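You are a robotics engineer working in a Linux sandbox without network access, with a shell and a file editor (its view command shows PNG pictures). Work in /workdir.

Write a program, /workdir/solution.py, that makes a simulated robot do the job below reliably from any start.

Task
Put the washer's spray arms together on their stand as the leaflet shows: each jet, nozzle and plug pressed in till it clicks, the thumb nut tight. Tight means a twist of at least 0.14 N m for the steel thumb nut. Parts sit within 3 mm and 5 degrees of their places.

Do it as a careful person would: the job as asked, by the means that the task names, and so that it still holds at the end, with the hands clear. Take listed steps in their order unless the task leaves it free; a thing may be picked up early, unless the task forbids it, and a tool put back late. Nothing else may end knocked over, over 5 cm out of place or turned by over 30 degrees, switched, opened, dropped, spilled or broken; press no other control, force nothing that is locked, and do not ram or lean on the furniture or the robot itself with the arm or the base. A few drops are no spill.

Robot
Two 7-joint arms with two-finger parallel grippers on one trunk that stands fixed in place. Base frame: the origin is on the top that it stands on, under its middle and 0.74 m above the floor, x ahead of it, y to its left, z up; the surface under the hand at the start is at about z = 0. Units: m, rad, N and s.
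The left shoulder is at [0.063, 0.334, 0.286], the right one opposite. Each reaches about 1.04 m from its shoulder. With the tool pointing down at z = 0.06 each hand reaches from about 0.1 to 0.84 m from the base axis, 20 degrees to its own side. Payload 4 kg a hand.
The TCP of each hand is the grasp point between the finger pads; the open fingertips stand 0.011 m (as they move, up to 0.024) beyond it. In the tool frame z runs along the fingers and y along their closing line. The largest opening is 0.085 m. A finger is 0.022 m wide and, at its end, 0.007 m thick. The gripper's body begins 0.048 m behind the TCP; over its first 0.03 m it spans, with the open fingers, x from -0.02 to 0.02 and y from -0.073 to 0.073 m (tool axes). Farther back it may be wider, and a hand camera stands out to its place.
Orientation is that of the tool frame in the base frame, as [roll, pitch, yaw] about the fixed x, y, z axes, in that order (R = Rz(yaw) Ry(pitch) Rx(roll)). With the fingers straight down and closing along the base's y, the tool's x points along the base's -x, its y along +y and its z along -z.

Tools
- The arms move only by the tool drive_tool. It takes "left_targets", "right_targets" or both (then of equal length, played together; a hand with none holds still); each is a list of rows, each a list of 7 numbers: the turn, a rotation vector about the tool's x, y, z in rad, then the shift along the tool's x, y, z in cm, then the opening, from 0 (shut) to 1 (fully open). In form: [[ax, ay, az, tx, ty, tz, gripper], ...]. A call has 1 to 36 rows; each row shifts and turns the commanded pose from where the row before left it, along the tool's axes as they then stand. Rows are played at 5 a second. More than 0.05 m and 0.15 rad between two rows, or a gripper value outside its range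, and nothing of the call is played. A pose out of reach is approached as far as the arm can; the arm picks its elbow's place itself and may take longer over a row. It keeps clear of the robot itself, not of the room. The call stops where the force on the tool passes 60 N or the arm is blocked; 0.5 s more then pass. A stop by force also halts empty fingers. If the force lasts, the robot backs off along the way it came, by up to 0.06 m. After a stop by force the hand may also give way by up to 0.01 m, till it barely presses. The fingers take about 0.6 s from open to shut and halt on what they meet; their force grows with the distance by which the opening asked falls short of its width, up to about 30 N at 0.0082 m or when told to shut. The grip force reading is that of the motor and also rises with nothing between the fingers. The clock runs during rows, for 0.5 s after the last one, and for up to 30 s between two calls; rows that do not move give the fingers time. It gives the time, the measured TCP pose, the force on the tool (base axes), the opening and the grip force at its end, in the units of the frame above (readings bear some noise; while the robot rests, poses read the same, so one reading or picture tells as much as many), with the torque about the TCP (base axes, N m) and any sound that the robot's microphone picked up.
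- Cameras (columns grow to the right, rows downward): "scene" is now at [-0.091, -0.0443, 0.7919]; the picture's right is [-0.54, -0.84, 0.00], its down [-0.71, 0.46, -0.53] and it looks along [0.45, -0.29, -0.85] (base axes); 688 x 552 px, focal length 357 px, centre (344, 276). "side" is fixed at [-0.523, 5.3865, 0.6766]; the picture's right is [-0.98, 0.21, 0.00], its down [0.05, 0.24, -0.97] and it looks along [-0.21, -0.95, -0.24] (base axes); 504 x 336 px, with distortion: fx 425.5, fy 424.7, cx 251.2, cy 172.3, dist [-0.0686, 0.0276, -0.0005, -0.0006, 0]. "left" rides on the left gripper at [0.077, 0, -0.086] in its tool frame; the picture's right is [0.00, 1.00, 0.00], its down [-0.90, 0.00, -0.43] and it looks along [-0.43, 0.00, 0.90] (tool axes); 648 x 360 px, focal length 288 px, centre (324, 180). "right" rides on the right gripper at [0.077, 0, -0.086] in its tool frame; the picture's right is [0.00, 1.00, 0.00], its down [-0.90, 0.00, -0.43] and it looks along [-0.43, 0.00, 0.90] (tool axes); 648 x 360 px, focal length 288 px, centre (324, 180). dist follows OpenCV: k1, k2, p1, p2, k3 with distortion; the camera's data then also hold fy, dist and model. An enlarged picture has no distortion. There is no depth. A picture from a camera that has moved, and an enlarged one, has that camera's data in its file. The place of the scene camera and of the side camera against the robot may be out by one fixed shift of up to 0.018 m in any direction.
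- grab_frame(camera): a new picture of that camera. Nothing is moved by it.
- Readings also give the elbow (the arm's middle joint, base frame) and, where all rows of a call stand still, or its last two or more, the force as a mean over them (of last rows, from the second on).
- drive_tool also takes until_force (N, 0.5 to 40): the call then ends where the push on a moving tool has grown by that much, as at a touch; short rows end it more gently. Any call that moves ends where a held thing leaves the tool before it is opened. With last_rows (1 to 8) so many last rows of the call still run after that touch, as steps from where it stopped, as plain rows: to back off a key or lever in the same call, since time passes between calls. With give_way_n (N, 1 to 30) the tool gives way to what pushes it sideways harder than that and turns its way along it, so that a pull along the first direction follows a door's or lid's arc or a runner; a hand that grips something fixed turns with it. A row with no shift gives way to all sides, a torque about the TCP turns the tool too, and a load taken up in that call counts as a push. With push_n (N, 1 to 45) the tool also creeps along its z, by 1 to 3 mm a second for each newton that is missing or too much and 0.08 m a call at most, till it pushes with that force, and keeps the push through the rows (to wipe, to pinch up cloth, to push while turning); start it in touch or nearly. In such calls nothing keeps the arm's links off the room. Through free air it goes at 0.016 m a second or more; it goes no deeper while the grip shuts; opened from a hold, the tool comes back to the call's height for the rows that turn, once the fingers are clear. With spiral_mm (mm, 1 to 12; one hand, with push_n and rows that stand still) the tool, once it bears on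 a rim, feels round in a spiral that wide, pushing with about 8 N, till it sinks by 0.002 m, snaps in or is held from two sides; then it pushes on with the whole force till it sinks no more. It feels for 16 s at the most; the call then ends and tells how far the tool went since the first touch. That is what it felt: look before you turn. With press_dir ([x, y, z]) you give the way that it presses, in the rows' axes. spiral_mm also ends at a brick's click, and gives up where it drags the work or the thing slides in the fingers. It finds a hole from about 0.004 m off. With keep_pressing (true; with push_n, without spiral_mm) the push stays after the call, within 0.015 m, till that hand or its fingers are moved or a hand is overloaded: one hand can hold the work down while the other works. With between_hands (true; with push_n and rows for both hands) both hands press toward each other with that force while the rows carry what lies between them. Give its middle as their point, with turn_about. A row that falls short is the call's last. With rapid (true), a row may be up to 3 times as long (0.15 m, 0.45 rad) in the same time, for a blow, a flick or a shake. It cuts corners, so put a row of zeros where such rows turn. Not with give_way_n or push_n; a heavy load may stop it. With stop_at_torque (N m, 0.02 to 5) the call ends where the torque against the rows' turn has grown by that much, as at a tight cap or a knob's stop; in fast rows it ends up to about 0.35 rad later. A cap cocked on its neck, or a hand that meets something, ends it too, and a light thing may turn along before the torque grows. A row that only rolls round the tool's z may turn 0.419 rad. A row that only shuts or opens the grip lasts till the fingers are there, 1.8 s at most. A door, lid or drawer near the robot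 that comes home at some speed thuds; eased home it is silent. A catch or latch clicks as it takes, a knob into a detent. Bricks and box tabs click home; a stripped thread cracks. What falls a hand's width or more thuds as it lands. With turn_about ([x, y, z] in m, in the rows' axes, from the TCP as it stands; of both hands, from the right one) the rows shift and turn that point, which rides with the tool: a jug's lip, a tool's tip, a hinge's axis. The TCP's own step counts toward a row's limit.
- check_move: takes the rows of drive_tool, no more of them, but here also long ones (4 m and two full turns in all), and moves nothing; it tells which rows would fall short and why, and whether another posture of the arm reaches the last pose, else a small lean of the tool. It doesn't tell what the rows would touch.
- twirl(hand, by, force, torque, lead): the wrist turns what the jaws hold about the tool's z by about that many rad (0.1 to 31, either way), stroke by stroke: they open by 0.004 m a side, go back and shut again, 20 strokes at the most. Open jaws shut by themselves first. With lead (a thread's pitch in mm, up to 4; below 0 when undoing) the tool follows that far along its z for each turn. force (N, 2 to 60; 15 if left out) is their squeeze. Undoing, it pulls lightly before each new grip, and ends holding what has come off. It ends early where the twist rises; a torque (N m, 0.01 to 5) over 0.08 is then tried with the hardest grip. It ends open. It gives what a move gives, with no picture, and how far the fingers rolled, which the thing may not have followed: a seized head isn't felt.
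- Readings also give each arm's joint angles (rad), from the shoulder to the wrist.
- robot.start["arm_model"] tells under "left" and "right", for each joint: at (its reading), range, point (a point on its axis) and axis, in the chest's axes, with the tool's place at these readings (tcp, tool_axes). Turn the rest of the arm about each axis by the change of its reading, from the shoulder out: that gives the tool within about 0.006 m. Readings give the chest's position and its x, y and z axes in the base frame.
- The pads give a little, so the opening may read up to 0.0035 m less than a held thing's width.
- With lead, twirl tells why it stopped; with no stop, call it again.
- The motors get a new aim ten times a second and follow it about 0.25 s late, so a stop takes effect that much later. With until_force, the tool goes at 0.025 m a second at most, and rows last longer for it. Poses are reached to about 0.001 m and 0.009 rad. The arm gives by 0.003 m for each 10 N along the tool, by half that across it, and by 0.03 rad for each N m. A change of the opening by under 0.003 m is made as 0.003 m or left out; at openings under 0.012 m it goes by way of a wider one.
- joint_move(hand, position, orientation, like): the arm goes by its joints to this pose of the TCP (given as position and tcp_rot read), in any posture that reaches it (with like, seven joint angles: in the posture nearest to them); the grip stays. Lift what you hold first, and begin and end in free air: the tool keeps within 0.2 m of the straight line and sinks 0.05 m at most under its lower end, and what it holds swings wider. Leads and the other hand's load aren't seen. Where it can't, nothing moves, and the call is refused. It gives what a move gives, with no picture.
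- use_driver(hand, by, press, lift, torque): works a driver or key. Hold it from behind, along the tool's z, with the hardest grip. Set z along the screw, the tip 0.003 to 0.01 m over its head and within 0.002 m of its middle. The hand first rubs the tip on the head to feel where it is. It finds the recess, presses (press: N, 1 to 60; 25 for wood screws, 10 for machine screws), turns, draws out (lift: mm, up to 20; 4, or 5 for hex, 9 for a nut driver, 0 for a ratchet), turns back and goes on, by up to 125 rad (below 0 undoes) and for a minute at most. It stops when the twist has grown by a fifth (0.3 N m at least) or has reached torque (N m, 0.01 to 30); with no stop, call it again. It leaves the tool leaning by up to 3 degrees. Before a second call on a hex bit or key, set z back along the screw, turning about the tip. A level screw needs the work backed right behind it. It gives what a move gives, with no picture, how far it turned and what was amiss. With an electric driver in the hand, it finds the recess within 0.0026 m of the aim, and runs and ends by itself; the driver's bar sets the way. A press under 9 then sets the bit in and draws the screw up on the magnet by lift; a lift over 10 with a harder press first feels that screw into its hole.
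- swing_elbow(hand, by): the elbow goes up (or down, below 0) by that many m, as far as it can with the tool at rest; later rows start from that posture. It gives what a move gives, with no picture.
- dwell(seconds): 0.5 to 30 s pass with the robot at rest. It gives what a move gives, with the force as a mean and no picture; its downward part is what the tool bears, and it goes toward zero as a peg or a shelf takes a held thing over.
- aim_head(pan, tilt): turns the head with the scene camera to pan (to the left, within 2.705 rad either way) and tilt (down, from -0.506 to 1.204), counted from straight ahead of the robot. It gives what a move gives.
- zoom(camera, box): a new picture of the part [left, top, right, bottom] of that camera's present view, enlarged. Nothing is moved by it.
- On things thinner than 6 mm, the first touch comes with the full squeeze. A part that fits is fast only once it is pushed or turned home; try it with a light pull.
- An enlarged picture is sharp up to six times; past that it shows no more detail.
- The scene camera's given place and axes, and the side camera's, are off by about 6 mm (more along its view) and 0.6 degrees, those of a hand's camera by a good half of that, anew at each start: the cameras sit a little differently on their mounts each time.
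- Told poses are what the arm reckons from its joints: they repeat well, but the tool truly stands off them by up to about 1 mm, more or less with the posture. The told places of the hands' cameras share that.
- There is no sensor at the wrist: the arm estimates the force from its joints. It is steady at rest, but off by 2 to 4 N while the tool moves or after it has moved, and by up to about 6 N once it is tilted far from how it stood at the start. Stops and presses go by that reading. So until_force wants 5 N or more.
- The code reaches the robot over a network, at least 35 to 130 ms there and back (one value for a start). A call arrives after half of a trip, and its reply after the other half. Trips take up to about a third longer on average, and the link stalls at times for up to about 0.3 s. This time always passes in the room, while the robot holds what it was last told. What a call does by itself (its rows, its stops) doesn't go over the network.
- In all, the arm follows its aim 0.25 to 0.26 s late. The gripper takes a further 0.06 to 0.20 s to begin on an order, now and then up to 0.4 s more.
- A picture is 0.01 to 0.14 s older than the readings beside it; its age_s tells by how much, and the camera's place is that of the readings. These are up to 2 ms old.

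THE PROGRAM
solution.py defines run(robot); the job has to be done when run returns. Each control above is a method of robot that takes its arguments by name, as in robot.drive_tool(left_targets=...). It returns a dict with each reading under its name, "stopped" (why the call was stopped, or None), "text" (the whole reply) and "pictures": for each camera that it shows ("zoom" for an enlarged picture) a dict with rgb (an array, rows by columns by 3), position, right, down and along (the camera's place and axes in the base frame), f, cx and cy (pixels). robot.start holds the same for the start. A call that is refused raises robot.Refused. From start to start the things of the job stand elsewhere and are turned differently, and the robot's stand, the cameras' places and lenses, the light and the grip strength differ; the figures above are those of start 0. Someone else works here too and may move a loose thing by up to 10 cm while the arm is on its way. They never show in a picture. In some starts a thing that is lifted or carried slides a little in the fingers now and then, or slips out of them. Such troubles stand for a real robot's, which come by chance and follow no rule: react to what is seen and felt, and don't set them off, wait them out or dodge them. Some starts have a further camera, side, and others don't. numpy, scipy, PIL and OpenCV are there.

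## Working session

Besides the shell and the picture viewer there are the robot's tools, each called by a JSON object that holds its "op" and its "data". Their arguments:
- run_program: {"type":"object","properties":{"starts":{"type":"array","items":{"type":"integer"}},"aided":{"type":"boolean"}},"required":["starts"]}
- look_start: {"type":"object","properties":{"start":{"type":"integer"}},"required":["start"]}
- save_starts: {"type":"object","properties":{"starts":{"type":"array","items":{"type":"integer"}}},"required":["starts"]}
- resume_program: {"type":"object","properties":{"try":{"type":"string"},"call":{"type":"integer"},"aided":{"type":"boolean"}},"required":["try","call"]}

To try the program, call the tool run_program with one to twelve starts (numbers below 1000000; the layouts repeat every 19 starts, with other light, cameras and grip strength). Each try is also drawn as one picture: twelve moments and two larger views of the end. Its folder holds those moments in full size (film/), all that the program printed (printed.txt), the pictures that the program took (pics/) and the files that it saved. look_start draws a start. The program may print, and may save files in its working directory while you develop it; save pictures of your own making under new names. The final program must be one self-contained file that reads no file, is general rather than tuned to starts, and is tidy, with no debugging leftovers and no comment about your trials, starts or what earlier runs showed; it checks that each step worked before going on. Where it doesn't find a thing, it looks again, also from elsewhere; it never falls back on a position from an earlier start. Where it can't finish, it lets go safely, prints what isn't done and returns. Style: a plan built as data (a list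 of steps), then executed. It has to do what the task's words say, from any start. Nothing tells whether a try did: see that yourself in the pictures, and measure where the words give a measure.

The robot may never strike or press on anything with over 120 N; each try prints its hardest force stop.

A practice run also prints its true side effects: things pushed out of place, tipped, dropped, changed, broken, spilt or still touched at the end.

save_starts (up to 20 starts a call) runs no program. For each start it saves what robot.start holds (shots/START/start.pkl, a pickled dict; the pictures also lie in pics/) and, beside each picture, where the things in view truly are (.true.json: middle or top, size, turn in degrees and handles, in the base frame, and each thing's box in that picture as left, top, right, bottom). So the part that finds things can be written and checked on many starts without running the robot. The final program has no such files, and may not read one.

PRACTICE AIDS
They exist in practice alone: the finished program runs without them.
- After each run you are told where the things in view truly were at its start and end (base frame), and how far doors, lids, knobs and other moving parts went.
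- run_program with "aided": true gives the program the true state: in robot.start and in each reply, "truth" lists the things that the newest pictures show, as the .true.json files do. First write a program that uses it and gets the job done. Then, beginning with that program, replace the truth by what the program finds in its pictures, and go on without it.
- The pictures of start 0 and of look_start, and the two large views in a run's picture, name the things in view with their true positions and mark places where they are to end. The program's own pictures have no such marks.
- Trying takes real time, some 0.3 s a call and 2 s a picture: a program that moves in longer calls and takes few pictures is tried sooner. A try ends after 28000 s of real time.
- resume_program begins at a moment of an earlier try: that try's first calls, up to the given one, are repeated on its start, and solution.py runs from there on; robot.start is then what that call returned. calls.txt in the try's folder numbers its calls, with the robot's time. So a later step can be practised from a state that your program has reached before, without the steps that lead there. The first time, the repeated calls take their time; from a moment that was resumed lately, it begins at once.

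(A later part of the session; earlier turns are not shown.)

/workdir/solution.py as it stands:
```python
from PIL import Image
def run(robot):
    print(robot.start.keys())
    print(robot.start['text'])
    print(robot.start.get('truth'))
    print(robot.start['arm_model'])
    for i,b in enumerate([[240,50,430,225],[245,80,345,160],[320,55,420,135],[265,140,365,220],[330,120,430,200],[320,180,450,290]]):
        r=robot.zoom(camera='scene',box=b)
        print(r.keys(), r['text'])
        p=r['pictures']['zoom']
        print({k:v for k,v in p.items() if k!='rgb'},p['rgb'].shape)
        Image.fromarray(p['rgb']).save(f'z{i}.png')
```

View /workdir/pics/m0.png

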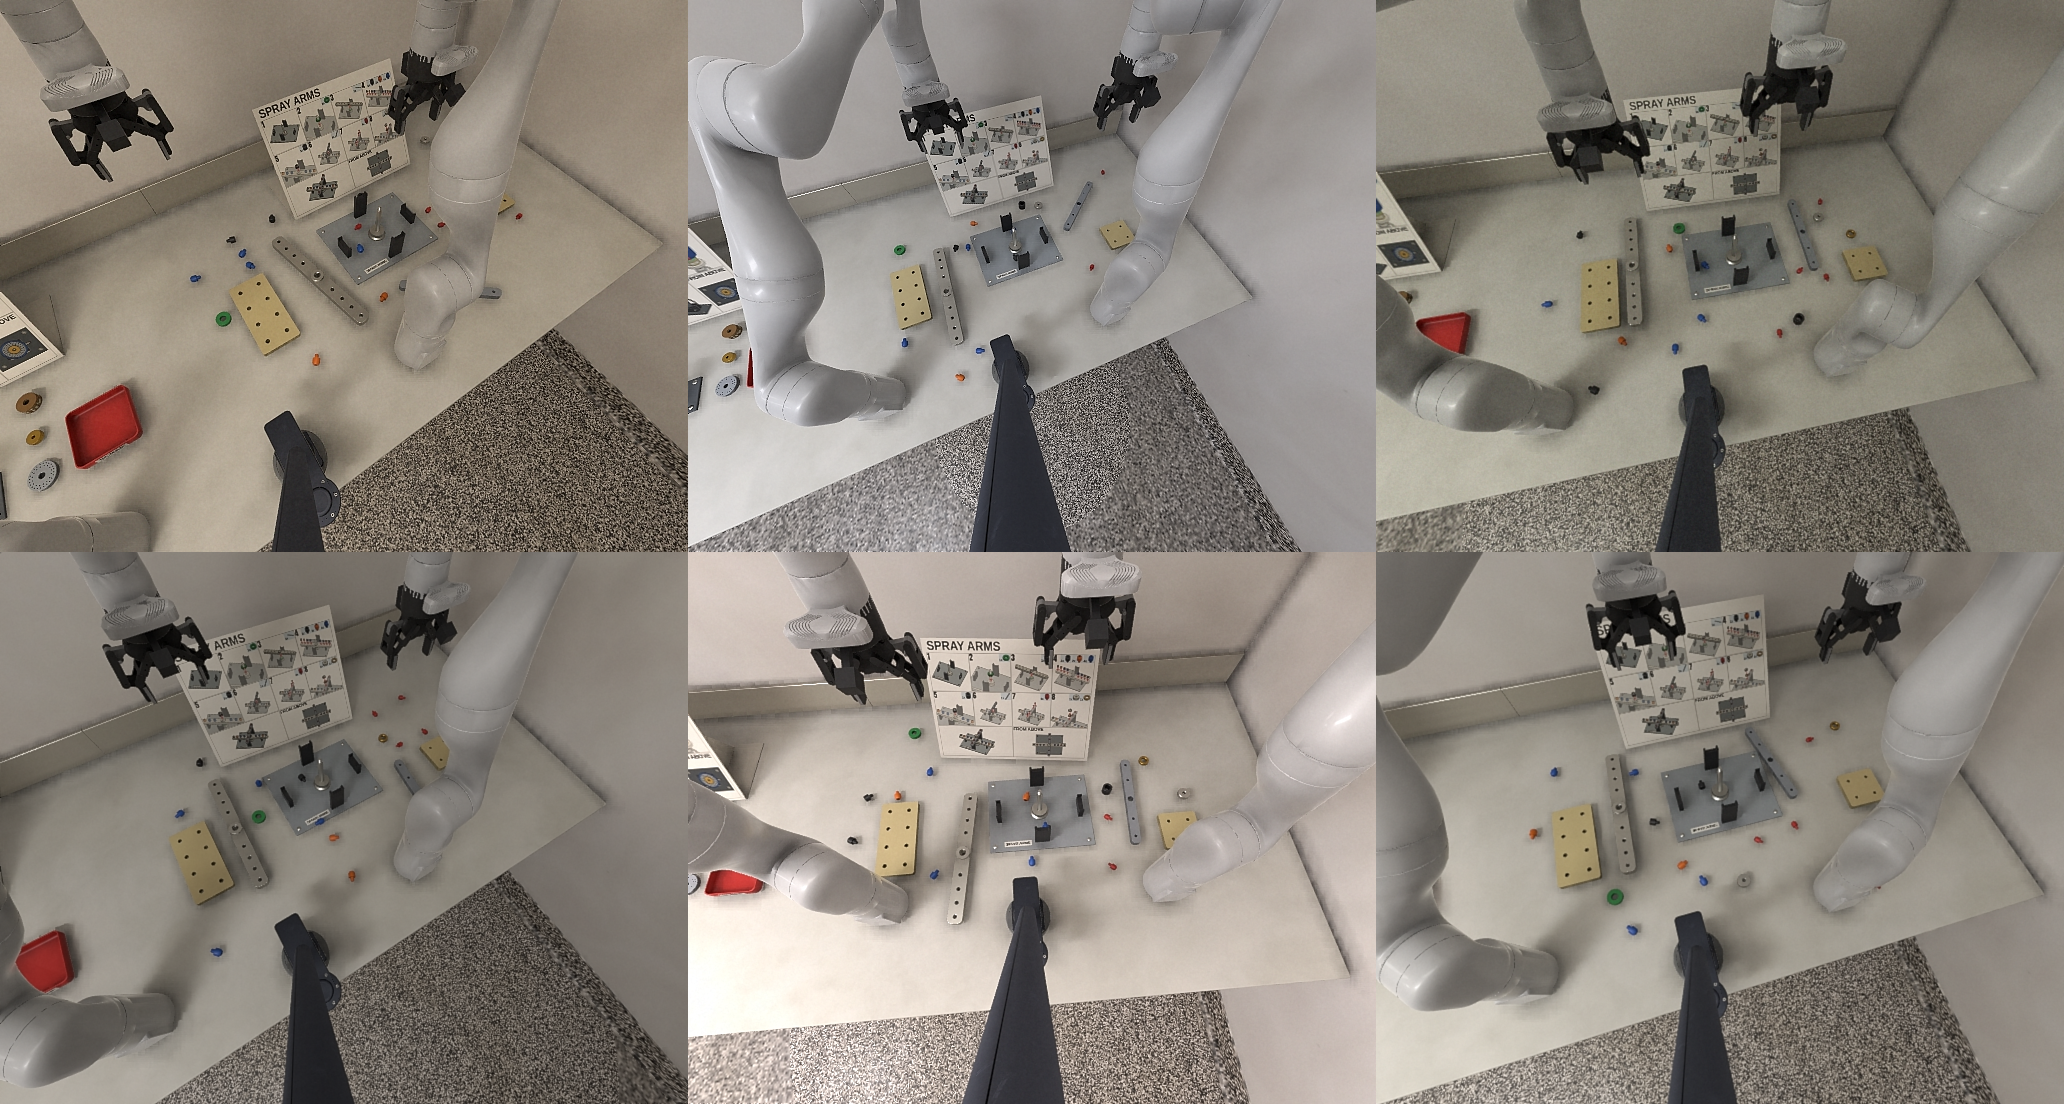

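View /workdir/pics/m6.png

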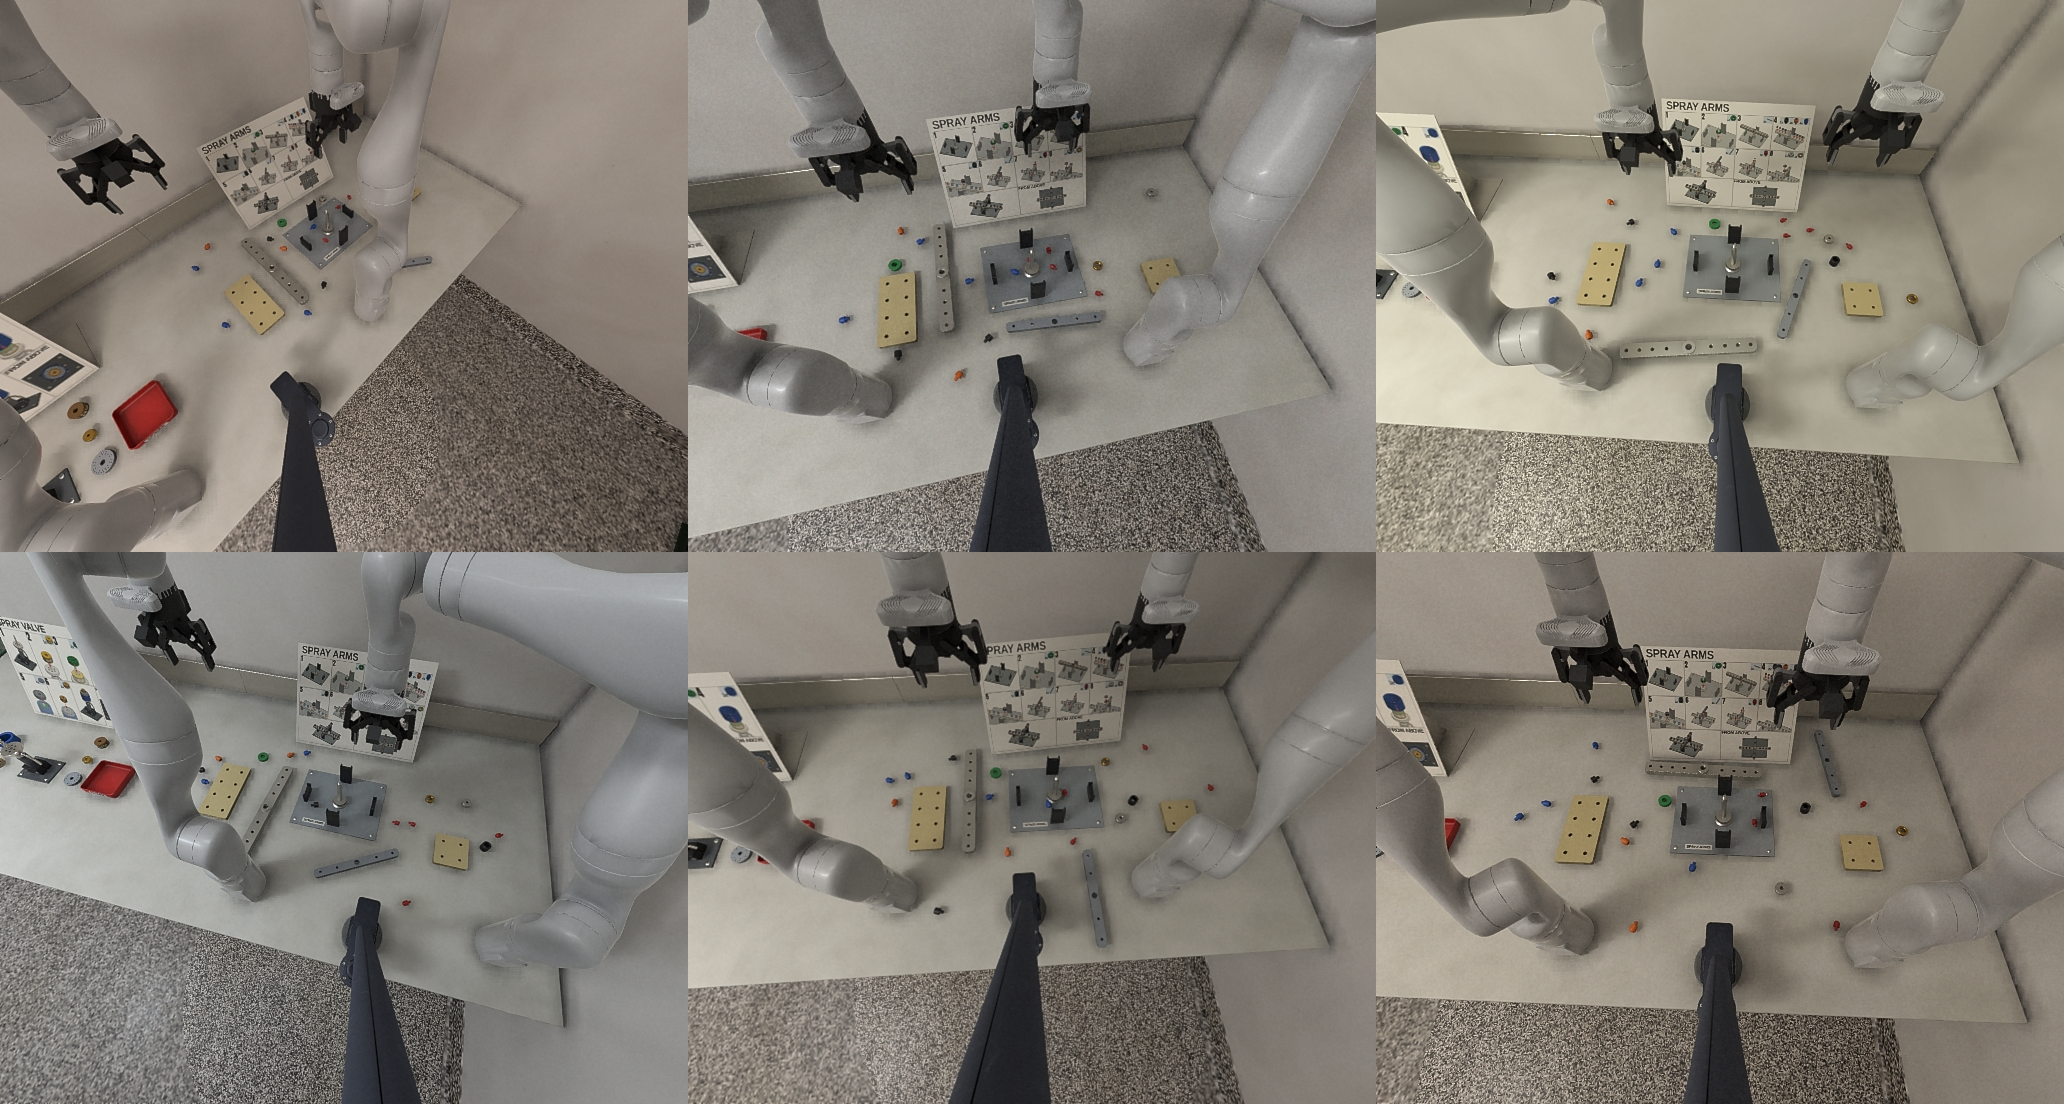

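View /workdir/pics/m12.png

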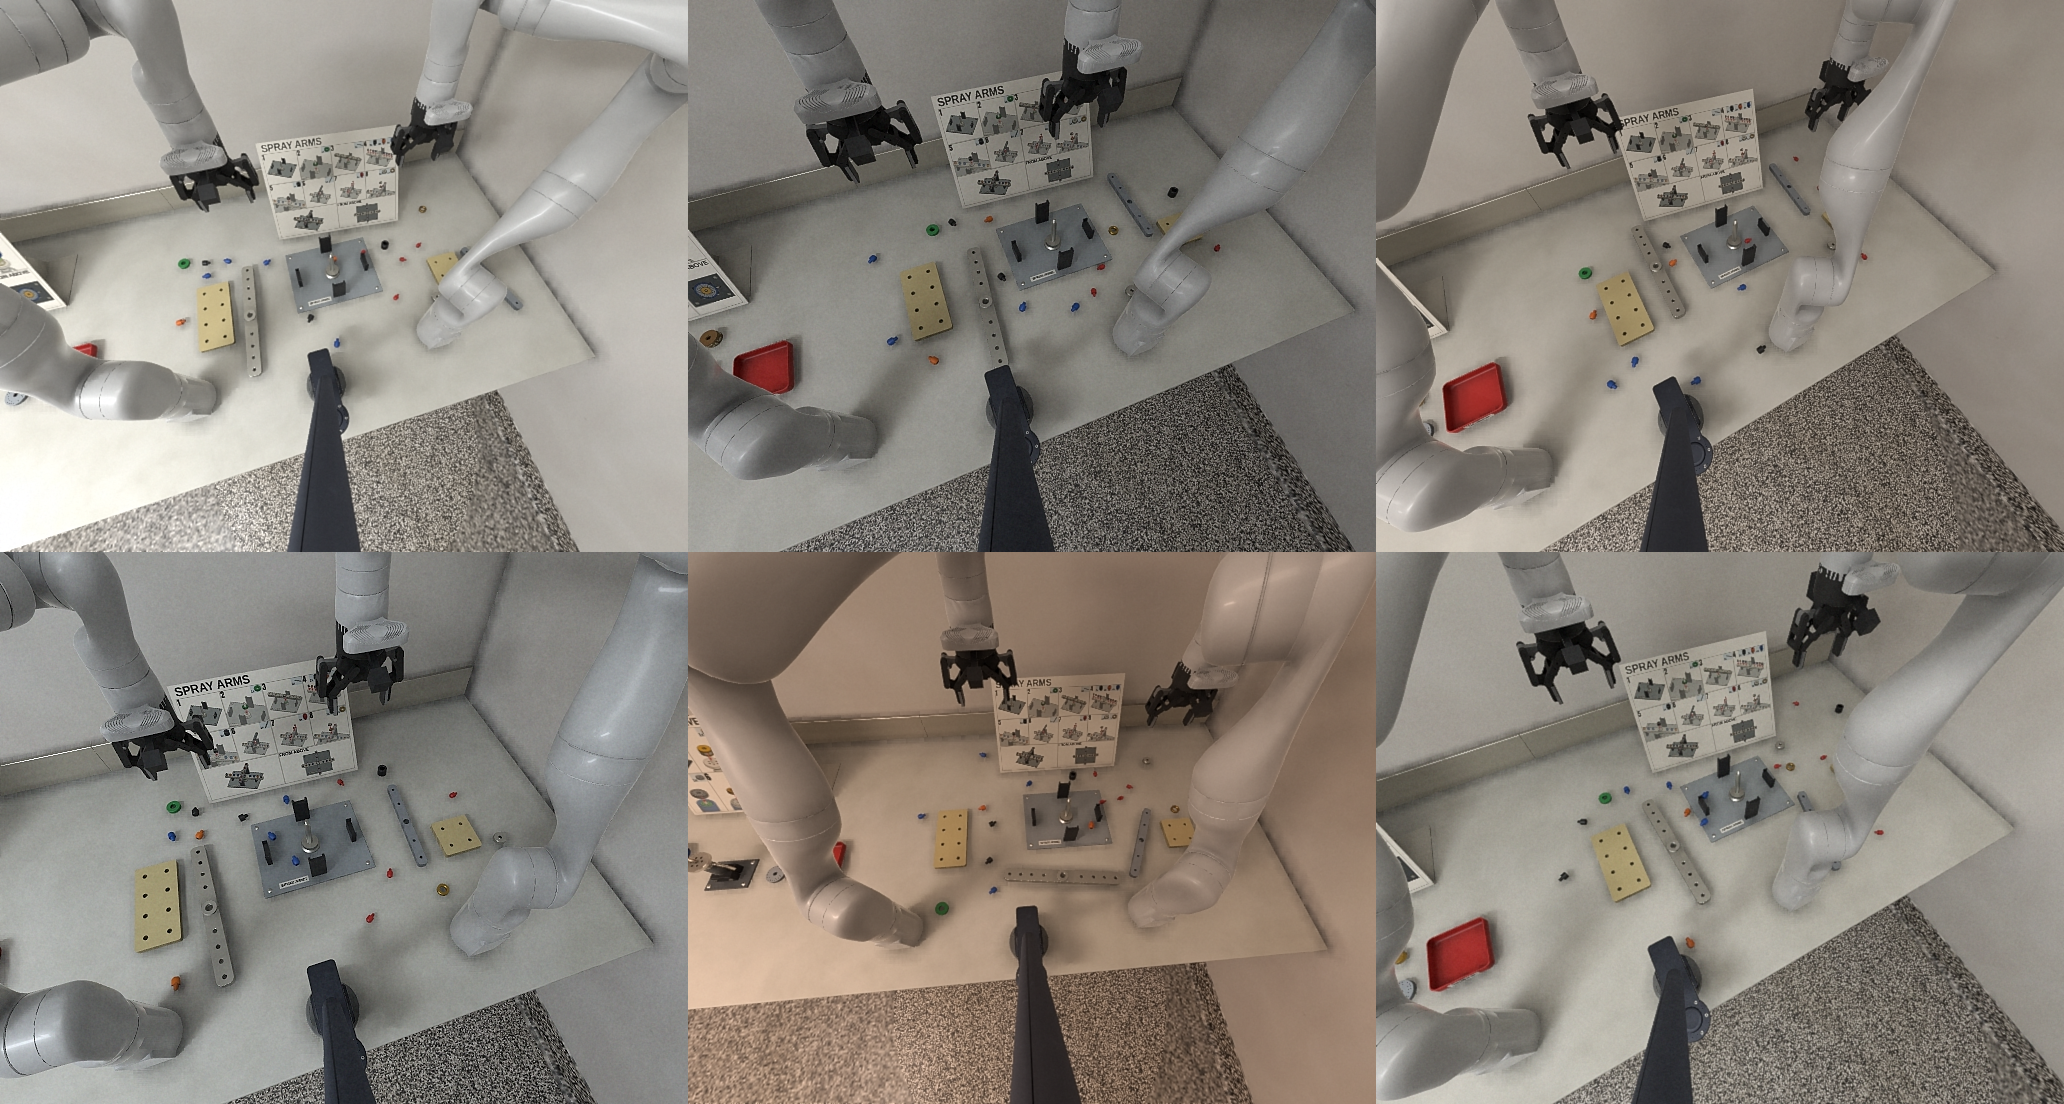

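```bash
cd /workdir; cat > dump.py <<'E'
import json,pickle,glob,numpy as np,collections
A=collections.defaultdict(list)
for s in range(19):
    T={}
    for f in glob.glob(f'shots/{s}/pics/*.true.json'):
        for t in json.load(open(f))['things']:
            T[(t['name'],tuple(t['centre']))]=t
    for k in sorted(T):
        t=T[k]; A[t['name']].append((s,t))
for n,L in A.items():
    c=np.array([t['centre'] for s,t in L])
    print(n,len(L),L[0][1]['size'],'min',c.min(0),'max',c.max(0),'tilts',collections.Counter(t['tilt'] for s,t in L), [k for k in L[0][1] if k not in('name','centre','size','yaw','tilt','foot_top_z','box')])
    for s,t in L:
        if ('jet' in n or 'plug' in n or 'nozzle' in n) and 'board' not in n:
            if t['tilt']!=90: print('     ',s,t['centre'],t['tilt'],t['foot_top_z'])
        elif t['tilt']!=0 or t['foot_top_z'][0]>0.001 or 'arm' in n or 'stand' in n or 'leaf' in n: print('     ',s,t['centre'],t['yaw'],t['tilt'],t['foot_top_z'])
E
python3 dump.py
```

```text
bearing ring 19 [0.036, 0.036, 0.01] min [ 0.109 -0.351  0.005] max [0.598 0.455 0.005] tilts Counter({0: 19}) []
blue wash jet 73 [0.017, 0.017, 0.025] min [ 0.061 -0.416  0.008] max [0.671 0.598 0.015] tilts Counter({90: 72, 180: 1}) []
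      3 [0.461, -0.099, 0.013] 180 [0.0, 0.025]
brass bush 18 [0.028, 0.028, 0.008] min [ 0.167 -0.891  0.004] max [ 0.542 -0.06   0.004] tilts Counter({0: 18}) []
narrow rinse arm 19 [0.024, 0.25, 0.016] min [ 0.026 -0.631  0.008] max [0.588 0.053 0.008] tilts Counter({0: 19}) []
      0 [0.13, -0.498, 0.008] 141.0 0 [0.0, 0.016]
      1 [0.462, -0.437, 0.008] 42.0 0 [0.0, 0.016]
      2 [0.42, -0.366, 0.008] -91.0 0 [0.0, 0.016]
      3 [0.204, -0.457, 0.008] 84.0 0 [0.0, 0.016]
      4 [0.286, -0.294, 0.008] -94.0 0 [0.0, 0.016]
      5 [0.432, -0.307, 0.008] -79.0 0 [0.0, 0.016]
      6 [0.094, -0.512, 0.008] 145.0 0 [0.0, 0.016]
      7 [0.161, -0.128, 0.008] 176.0 0 [0.0, 0.016]
      8 [0.286, -0.173, 0.008] 70.0 0 [0.0, 0.016]
      9 [0.187, 0.053, 0.008] 29.0 0 [0.0, 0.016]
      10 [0.026, -0.177, 0.008] 92.0 0 [0.0, 0.016]
      11 [0.588, -0.304, 0.008] 97.0 0 [0.0, 0.016]
      12 [0.17, -0.573, 0.008] -74.0 0 [0.0, 0.016]
      13 [0.425, -0.517, 0.008] -89.0 0 [0.0, 0.016]
      14 [0.486, -0.631, 0.008] -94.0 0 [0.0, 0.016]
      15 [0.361, -0.3, 0.008] -93.0 0 [0.0, 0.016]
      16 [0.269, -0.374, 0.008] -115.0 0 [0.0, 0.016]
      17 [0.173, -0.493, 0.008] 78.0 0 [0.0, 0.016]
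      18 [0.224, -0.234, 0.008] -87.0 0 [0.0, 0.016]
orange wash jet 38 [0.017, 0.017, 0.025] min [ 0.035 -0.346  0.008] max [0.628 0.6   0.015] tilts Counter({90: 38}) []
red rinse nozzle 67 [0.014, 0.014, 0.023] min [ 0.086 -0.824  0.007] max [ 0.645 -0.034  0.013] tilts Counter({90: 67}) []
spacer sleeve 18 [0.026, 0.026, 0.022] min [ 0.163 -0.877  0.011] max [ 0.544 -0.199  0.011] tilts Counter({0: 18}) []
steel thumb nut 19 [0.03, 0.03, 0.015] min [ 0.133 -0.815  0.008] max [ 0.605 -0.086  0.008] tilts Counter({0: 19}) []
wide wash arm 19 [0.34, 0.036, 0.024] min [ 0.127 -0.239  0.012] max [0.534 0.366 0.012] tilts Counter({0: 19}) []
      0 [0.34, -0.239, 0.012] 12.0 0 [0.0, 0.024]
      1 [0.293, 0.109, 0.012] -3.0 0 [0.0, 0.024]
      2 [0.393, 0.13, 0.012] -1.0 0 [0.0, 0.024]
      3 [0.361, 0.01, 0.012] -1.0 0 [0.0, 0.024]
      4 [0.17, 0.15, 0.012] 173.0 0 [0.0, 0.024]
      5 [0.392, 0.104, 0.012] -2.0 0 [0.0, 0.024]
      6 [0.384, -0.2, 0.012] 0.0 0 [0.0, 0.024]
      7 [0.358, 0.145, 0.012] 0.0 0 [0.0, 0.024]
      8 [0.127, 0.101, 0.012] 96.0 0 [0.0, 0.024]
      9 [0.294, 0.366, 0.012] -5.0 0 [0.0, 0.024]
      10 [0.334, 0.15, 0.012] 0.0 0 [0.0, 0.024]
      11 [0.534, 0.065, 0.012] -92.0 0 [0.0, 0.024]
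      12 [0.244, 0.168, 0.012] -3.0 0 [0.0, 0.024]
      13 [0.262, -0.023, 0.012] 176.0 0 [0.0, 0.024]
      14 [0.4, -0.105, 0.012] 0.0 0 [0.0, 0.024]
      15 [0.277, 0.205, 0.012] 5.0 0 [0.0, 0.024]
      16 [0.172, -0.111, 0.012] 83.0 0 [0.0, 0.024]
      17 [0.298, -0.118, 0.012] 4.0 0 [0.0, 0.024]
      18 [0.198, 0.197, 0.012] 8.0 0 [0.0, 0.024]
black end plug 12 [0.018, 0.018, 0.024] min [ 0.151 -0.135  0.009] max [0.54  0.636 0.015] tilts Counter({90: 12}) []
leaflet 1 [0.42, 0.193, 0.265] min [ 0.687 -0.182  0.133] max [ 0.687 -0.182  0.133] tilts Counter({0: 1}) []
      1 [0.687, -0.182, 0.133] -90.0 0 [0.0, 0.265]
nozzle board 1 [0.096, 0.096, 0.014] min [ 0.289 -0.505  0.007] max [ 0.289 -0.505  0.007] tilts Counter({0: 1}) []
```

```bash
mkdir -p /workdir/dev && cd /workdir && cat > dev/base0.py <<'E'
import numpy as np, time, pickle
from scipy.spatial.transform import Rotation as Rot
from PIL import Image
np.set_printoptions(precision=4, suppress=True, linewidth=160)
def Rz(a): return Rot.from_euler('z',a).as_matrix()
def Ry(a): return Rot.from_euler('y',a).as_matrix()
DOWN=np.diag([-1.,1,-1])
def down(yaw=0,tilt=0): return Rz(yaw)@DOWN@Ry(tilt)
class B:
    def __init__(s,robot):
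        s.r=robot; s.st=dict(robot.start); s.g={'left':1.,'right':1.}; s.n=0
    def upd(s,r):
        s.st.update(r); return r
    def pose(s,h): return np.array(s.st[h+'_position'],float), Rot.from_euler('xyz',s.st[h+'_tcp_rot']).as_matrix()
    def rows(s,h,p,R,g=None,step=0.045,ang=0.14,frm=None):
        p0,R0=frm or s.pose(h); p=np.array(p,float)
        w=Rot.from_matrix(R0.T@R).as_rotvec()
        n=int(max(1,np.ceil(np.linalg.norm(p-p0)/step),np.ceil(np.linalg.norm(w)/ang)))
        if g is not None: s.g[h]=g
        out=[]
        for i in range(n):
            Ri=R0@Rot.from_rotvec(w*i/n).as_matrix()
            out.append([*(w/n),*(Ri.T@(p-p0)/n*100),s.g[h]])
        return out
    def go(s,h,p,R,g=None,step=0.045,ang=0.14,**k):
        rows=s.rows(h,p,R,g,step,ang)
        t=time.time()
        for i in range(0,len(rows),36):
            r=s.upd(s.r.drive_tool(**{h+'_targets':[[float(x) for x in q] for q in rows[i:i+36]]},**k))
        pp,RR=s.pose(h)
        print(h,'go',np.array(p),'err',(pp-p)*1000,'rot',Rot.from_matrix(RR.T@R).as_rotvec(),r['stopped'],'clk',r['clock'],'real %.1f'%(time.time()-t),'F',r[h+'_force'],'w',r[h+'_gripper_width'],list(r.get('pictures',{})))
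        return r
    def save(s,name,p):
        Image.fromarray(p['rgb']).save(name+'.png')
        pickle.dump((p,{k:v for k,v in s.st.items() if k!='pictures'}),open(name+'.pkl','wb'))
    def pic(s,cam,name,box=None):
        t=time.time()
        if box is None: p=s.r.grab_frame(camera=cam)['pictures'][cam]
        else: p=s.r.zoom(camera=cam,box=[float(b) for b in box])['pictures']['zoom']
        s.save(name,p); print('pic',name,'%.1f'%(time.time()-t)); return p
def proj(p,X):
    d=np.asarray(X,float)-p['position']
    z=d@p['along']
    return np.stack([p['cx']+p['f']*(d@p['right'])/z,p['cy']+p['f']*(d@p['down'])/z],-1)
E
cat dev/base0.py > solution.py; cat >> solution.py <<'E'
def run(robot):
    b=B(robot)
    r=b.go('right',[0.40,-0.46,0.20],down())
    print(r['text']); print(r.keys())
    p=b.pic('right','a0')
    for i,(X,w) in enumerate([([0.36,-0.465,0.05],240),([0.355,-0.381,0.015],108),([0.419,-0.417,0.013],108),([0.504,-0.488,0.011],108)]):
        u,v=proj(p,X); h=w*360/648
        b.pic('right',f'a{i+1}',[u-w/2,max(0,v-h/2),u+w/2,max(0,v-h/2)+h])
    r=b.go('right',[0.50,-0.46,0.17],down(np.pi/2,0.0))
    r=b.go('right',[0.53,-0.46,0.22],down(np.pi*0.9,0.5))
    p=b.pic('right','l0')
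    print(robot.check_move(right_targets=[[0,0,0,0,0,-60,1]])['text'])
    print(robot.check_move(right_targets=[[0,0,0,0,0,-60,1]]))
    print(robot.check_move(right_targets=[[0,0,0,0,0,-3,1]]))
    r=b.go('right',[0.40,-0.46,0.25],down(np.pi*0.5,0.))
    r=b.go('right',[0.30,-0.75,0.35],down(0,0.))
    r=b.go('left',[0.35,0.1,0.25],down(0,0.))
    r=robot.aim_head(pan=-0.6,tilt=0.7); b.upd(r); print(r['text'],list(r['pictures']))
    p=b.pic('scene','s0')
    for i,X in enumerate([[0.70,-0.38,0.19],[0.70,-0.58,0.19],[0.63,-0.38,0.06],[0.63,-0.58,0.06]]):
        u,v=proj(p,X)
        b.pic('scene',f's{i+1}',[u-45,v-36,u+45,v+36])
E
```

```text
(no output)
```

{"op": "run_program", "data": {"starts": [0], "aided": true}}

```text
start 0: the program ran to its end; ended at 20 s after 21 calls; force stops 0; side effects: none; picture: runs/003_start0/film.png
truly, at the start (base frame, m): bearing ring middle [0.367, 0.009, 0.005], turned -168.0 degrees; wide wash arm middle [0.34, -0.239, 0.012], turned 12.0 degrees; spacer sleeve middle [0.504, -0.488, 0.011], turned 62.0 degrees; narrow rinse arm middle [0.13, -0.498, 0.008], turned 141.0 degrees; brass bush middle [0.397, -0.88, 0.004], turned -20.0 degrees; steel thumb nut middle [0.605, -0.815, 0.008], turned 159.0 degrees; red rinse nozzle middle [0.3, -0.622, 0.007], turned -102.0 degrees; red rinse nozzle middle [0.419, -0.417, 0.013], turned 101.0 degrees; red rinse nozzle middle [0.364, -0.627, 0.007], turned -66.0 degrees; red rinse nozzle middle [0.202, -0.824, 0.007], turned 100.0 degrees; blue wash jet middle [0.469, -0.112, 0.009], turned -151.0 degrees; blue wash jet middle [0.355, -0.381, 0.015], turned -18.0 degrees; blue wash jet middle [0.511, 0.023, 0.009], turned -102.0 degrees; blue wash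 jet middle [0.517, -0.112, 0.009], turned -55.0 degrees; orange wash jet middle [0.158, -0.127, 0.009], turned -36.0 degrees; orange wash jet middle [0.202, -0.346, 0.009], turned 114.0 degrees
truly, at the end (base frame, m): bearing ring middle [0.367, 0.009, 0.005], turned -168.0 degrees; wide wash arm middle [0.34, -0.239, 0.012], turned 12.0 degrees; spacer sleeve middle [0.504, -0.488, 0.011], turned 62.0 degrees; narrow rinse arm middle [0.13, -0.498, 0.008], turned 141.0 degrees; brass bush middle [0.397, -0.88, 0.004], turned -20.0 degrees; steel thumb nut middle [0.605, -0.815, 0.008], turned 159.0 degrees; red rinse nozzle middle [0.3, -0.622, 0.007], turned -102.0 degrees; red rinse nozzle middle [0.419, -0.417, 0.013], turned 101.0 degrees; red rinse nozzle middle [0.364, -0.627, 0.007], turned -66.0 degrees; red rinse nozzle middle [0.202, -0.824, 0.007], turned 100.0 degrees; blue wash jet middle [0.469, -0.112, 0.009], turned -151.0 degrees; blue wash jet middle [0.355, -0.381, 0.015], turned -18.0 degrees; blue wash jet middle [0.511, 0.023, 0.009], turned -102.0 degrees; blue wash jet middle [0.517, -0.112, 0.009], turned -55.0 degrees; orange wash jet middle [0.158, -0.127, 0.009], turned -36.0 degrees; orange wash jet middle [0.202, -0.346, 0.009], turned 114.0 degrees
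0.824, 0.007], 'size': [0.014, 0.014, 0.023], 'yaw': 100.0, 'tilt': 90, 'foot_top_z': [0.0, 0.014]}, {'name': 'blue wash jet', 'centre': [0.469, -0.112, 0.009], 'size': [0.017, 0.017, 0.025], 'yaw': -151.0, 'tilt': 90, 'foot_top_z': [0.0, 0.017]}, {'name': 'blue wash jet', 'centre': [0.355, -0.381, 0.015], 'size': [0.017, 0.017, 0.025], 'yaw': -18.0, 'tilt': 90, 'foot_top_z': [0.006, 0.023]}, {'name': 'blue wash jet', 'centre': [0.511, 0.023, 0.009], 'size': [0.017, 0.017, 0.025], 'yaw': -102.0, 'tilt': 90, 'foot_top_z': [0.0, 0.017]}, {'name': 'blue wash jet', 'centre': [0.517, -0.112, 0.009], 'size': [0.017, 0.017, 0.025], 'yaw': -55.0, 'tilt': 90, 'foot_top_z': [0.0, 0.017]}, {'name': 'orange wash jet', 'centre': [0.158, -0.127, 0.009], 'size': [0.017, 0.017, 0.025], 'yaw': -36.0, 'tilt': 90, 'foot_top_z': [0.0, 0.017]}, {'name': 'orange wash jet', 'centre': [0.202, -0.346, 0.009], 'size': [0.017, 0.017, 0.025], 'yaw': 114.0, 'tilt': 90, 'foot_top_z': [0.0, 0.017]}, {'name': 'black end plug', 'centre': [0.575, -0.102, 0.009], 'size': [0.018, 0.018, 0.024], 'yaw': 74.0, 'tilt': 90, 'foot_top_z': [0.0, 0.018]}, {'name': 'black end plug', 'centre': [0.583, -0.233, 0.009], 'size': [0.018, 0.018, 0.024], 'yaw': -23.0, 'tilt': 90, 'foot_top_z': [0.0, 0.018]}], 'pictures': {}}
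right go [ 0.4  -0.46  0.25] err [-0.2  0.5 -0.2] rot [-0.0036 -0.002  -0.0052] None clk 12.1 real 1.7 F [-1.3, -0.3, 0.1] w 0.0851 []
right go [ 0.3  -0.75  0.35] err [ 1.8 -1.4  1. ] rot [-0.0016 -0.004   0.0056] None clk 15.3 real 2.2 F [-2.1, 0.7, -0.1] w 0.0851 []
left go [0.35 0.1  0.25] err [-0.7  0.8  0.7] rot [-0.0016  0.002   0.0016] None clk 17.1 real 1.0 F [0.5, -0.8, 0.8] w 0.0851 []
clock: 18.5
left_position: [0.3496, 0.1004, 0.2507]
left_tcp_rot: [-3.14, 0.0, -3.14]
left_force: [0.5, -0.9, 0.7]
left_torque: [0.12, -0.05, -0.22]
left_gripper_width: 0.0851
left_finger_force: 0.1
left_joint angles: [0.499, 0.216, -0.204, 1.81, 0.047, 1.119, 2.421]
left_elbow: [0.1408, 0.2921, 0.6968]
right_position: [0.3019, -0.7509, 0.3508]
right_tcp_rot: [-3.14, -0.004, -3.135]
right_force: [-2.2, 0.9, -0.3]
right_torque: [0.04, -0.5, -0.01]
right_gripper_width: 0.0851
right_finger_force: 0.0
right_joint angles: [-0.712, 0.445, 0.574, 1.197, -0.232, 1.564, -1.894]
right_elbow: [0.1951, -0.4551, 0.664]
chest position: [-0.0, -0.0001, 0.2859]
chest axes: [[1.0, 0.0, 0.0], [0.0, 1.0, 0.0], [0.0, 0.0, 1.0]]
head pan, tilt: [-0.599, 0.7] []
pic s0 1.1
pic s1 1.1
pic s2 1.1
pic s3 1.1
pic s4 1.0
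```

```bash
cd /workdir; cut -c1-420 runs/003_start0/printed.txt | head -50; cat > dev/mont.py <<'E'
import sys
from PIL import Image, ImageDraw
def mont(files,out,cols=2,scale=1.0,label=True):
    ims=[Image.open(f).convert('RGB') for f in files]
    ims=[m.resize((int(m.width*scale),int(m.height*scale)),Image.LANCZOS) for m in ims]
    w=max(m.width for m in ims);h=max(m.height for m in ims)
    W=Image.new('RGB',(w*cols,h*((len(ims)+cols-1)//cols)))
    for i,m in enumerate(ims):
        if label: ImageDraw.Draw(m).text((3,3),files[i].split('/')[-1],fill=(255,255,0))
        W.paste(m,((i%cols)*w,(i//cols)*h))
    W.save(out)
if __name__=='__main__':
    mont(sys.argv[4:],sys.argv[1],int(sys.argv[2]),float(sys.argv[3]))
E
cd runs/003_start0; python3 ../../dev/mont.py ../../pics/m.png 2 1 a0.png a1.png a2.png a3.png a4.png l0.png;  python3 ../../dev/mont.py ../../pics/m2.png 2 1 s1.png s2.png s3.png s4.png
```

```text
right go [ 0.4  -0.46  0.2 ] err [-0.4 -0.1 -0.3] rot [-0.0016 -0.002  -0.0006] None clk 1.5 real 1.3 F [-0.7, -1.2, 0.6] w 0.0851 []
clock: 1.5
left_position: [0.4599, -0.0079, 0.4051]
left_tcp_rot: [-3.14, 0.0, -3.14]
left_force: [-0.2, 0.3, 0.1]
left_torque: [-0.08, -0.01, -0.04]
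left_gripper_width: 0.0851
left_finger_force: 0.1
left_joint angles: [0.63, 0.546, -0.159, 0.81, 0.084, 1.789, 2.393]
left_elbow: [0.2391, 0.2061, 0.646]
right_position: [0.3996, -0.4601, 0.1997]
right_tcp_rot: [-3.14, -0.002, 3.141]
right_force: [-0.7, -1.2, 0.6]
right_torque: [0.12, -0.33, 0.07]
right_gripper_width: 0.0851
right_finger_force: 0.0
right_joint angles: [0.059, 0.276, 0.534, 1.948, -0.168, 0.962, -2.587]
right_elbow: [0.178, -0.3292, 0.6899]
right joints allow a turn about the tool's z of: [1.571, -6.283]
chest position: [-0.0, -0.0001, 0.2859]
chest axes: [[1.0, 0.0, 0.0], [0.0, 1.0, 0.0], [0.0, 0.0, 1.0]]
head pan, tilt: [-0.571, 1.007]
dict_keys(['stopped', 'text', 'clock', 'left_position', 'left_tcp_rot', 'left_force', 'left_torque', 'left_gripper_width', 'left_finger_force', 'left_joint angles', 'left_elbow', 'right_position', 'right_tcp_rot', 'right_force', 'right_torque', 'right_gripper_width', 'right_finger_force', 'right_joint angles', 'right_elbow', "right joints allow a turn about the tool's z of", 'chest position', 'chest axes', 'head pan,
pic a0 0.9
pic a1 0.9
pic a2 0.9
pic a3 0.9
pic a4 0.9
right go [ 0.5  -0.46  0.17] err [-0.2  0.4 -0.5] rot [ 0.0036 -0.002   0.0018] None clk 6.1 real 2.8 F [-1.2, 0.1, 0.6] w 0.0851 []
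right go [ 0.53 -0.46  0.22] err [ 0.1 -0.2  0.9] rot [-0.0058 -0.003  -0.0051] None clk 8.8 real 2.2 F [-1.4, -1.1, 0.6] w 0.0851 []
pic l0 0.8
right hand would fall short: row 1 (row 1: joint 6 at its end (1 is at the shoulder); short by 0.067 m and 0.0 rad; no clear posture reaches the last pose from here; it does with the tool turned by [-0.087, -0.244, 0.0] rad about the base axes)
{'stopped': None, 'text': 'right hand would fall short: row 1 (row 1: joint 6 at its end (1 is at the shoulder); short by 0.067 m and 0.0 rad; no clear posture reaches the last pose from here; it does with the tool turned by [-0.087, -0.244, 0.0] rad about the base axes)', 'right hand would fall short': 'row 1 (row 1: joint 6 at its end (1 is at the shoulder); short by 0.067 m and 0.0 rad; no clear posture reaches th
{'stopped': None, 'text': 'every row is in reach', 'every row is in reach': '', 'truth': [{'name': 'bearing ring', 'centre': [0.367, 0.009, 0.005], 'size': [0.036, 0.036, 0.01], 'yaw': -168.0, 'tilt': 0, 'foot_top_z': [0.0, 0.01]}, {'name': 'wide wash arm', 'centre': [0.34, -0.239, 0.012], 'size': [0.34, 0.036, 0.024], 'yaw': 12.0, 'tilt': 0, 'foot_top_z': [0.0, 0.024]}, {'name': 'spacer sleeve', 'centre': [0.504, -0
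right go [ 0.4  -0.46  0.25] err [-0.2  0.5 -0.2] rot [-0.0036 -0.002  -0.0052] None clk 12.1 real 1.7 F [-1.3, -0.3, 0.1] w 0.0851 []
right go [ 0.3  -0.75  0.35] err [ 1.8 -1.4  1. ] rot [-0.0016 -0.004   0.0056] None clk 15.3 real 2.2 F [-2.1, 0.7, -0.1] w 0.0851 []
left go [0.35 0.1  0.25] err [-0.7  0.8  0.7] rot [-0.0016  0.002   0.0016] None clk 17.1 real 1.0 F [0.5, -0.8, 0.8] w 0.0851 []
clock: 18.5
left_position: [0.3496, 0.1004, 0.2507]
left_tcp_rot: [-3.14, 0.0, -3.14]
left_force: [0.5, -0.9, 0.7]
left_torque: [0.12, -0.05, -0.22]
left_gripper_width: 0.0851
left_finger_force: 0.1
left_joint angles: [0.499, 0.216, -0.204, 1.81, 0.047, 1.119, 2.421]
left_elbow: [0.1408, 0.2921, 0.6968]
right_position: [0.3019, -0.7509, 0.3508]
right_tcp_rot: [-3.14, -0.004, -3.135]
right_force: [-2.2, 0.9, -0.3]
right_torque: [0.04, -0.5, -0.01]
```

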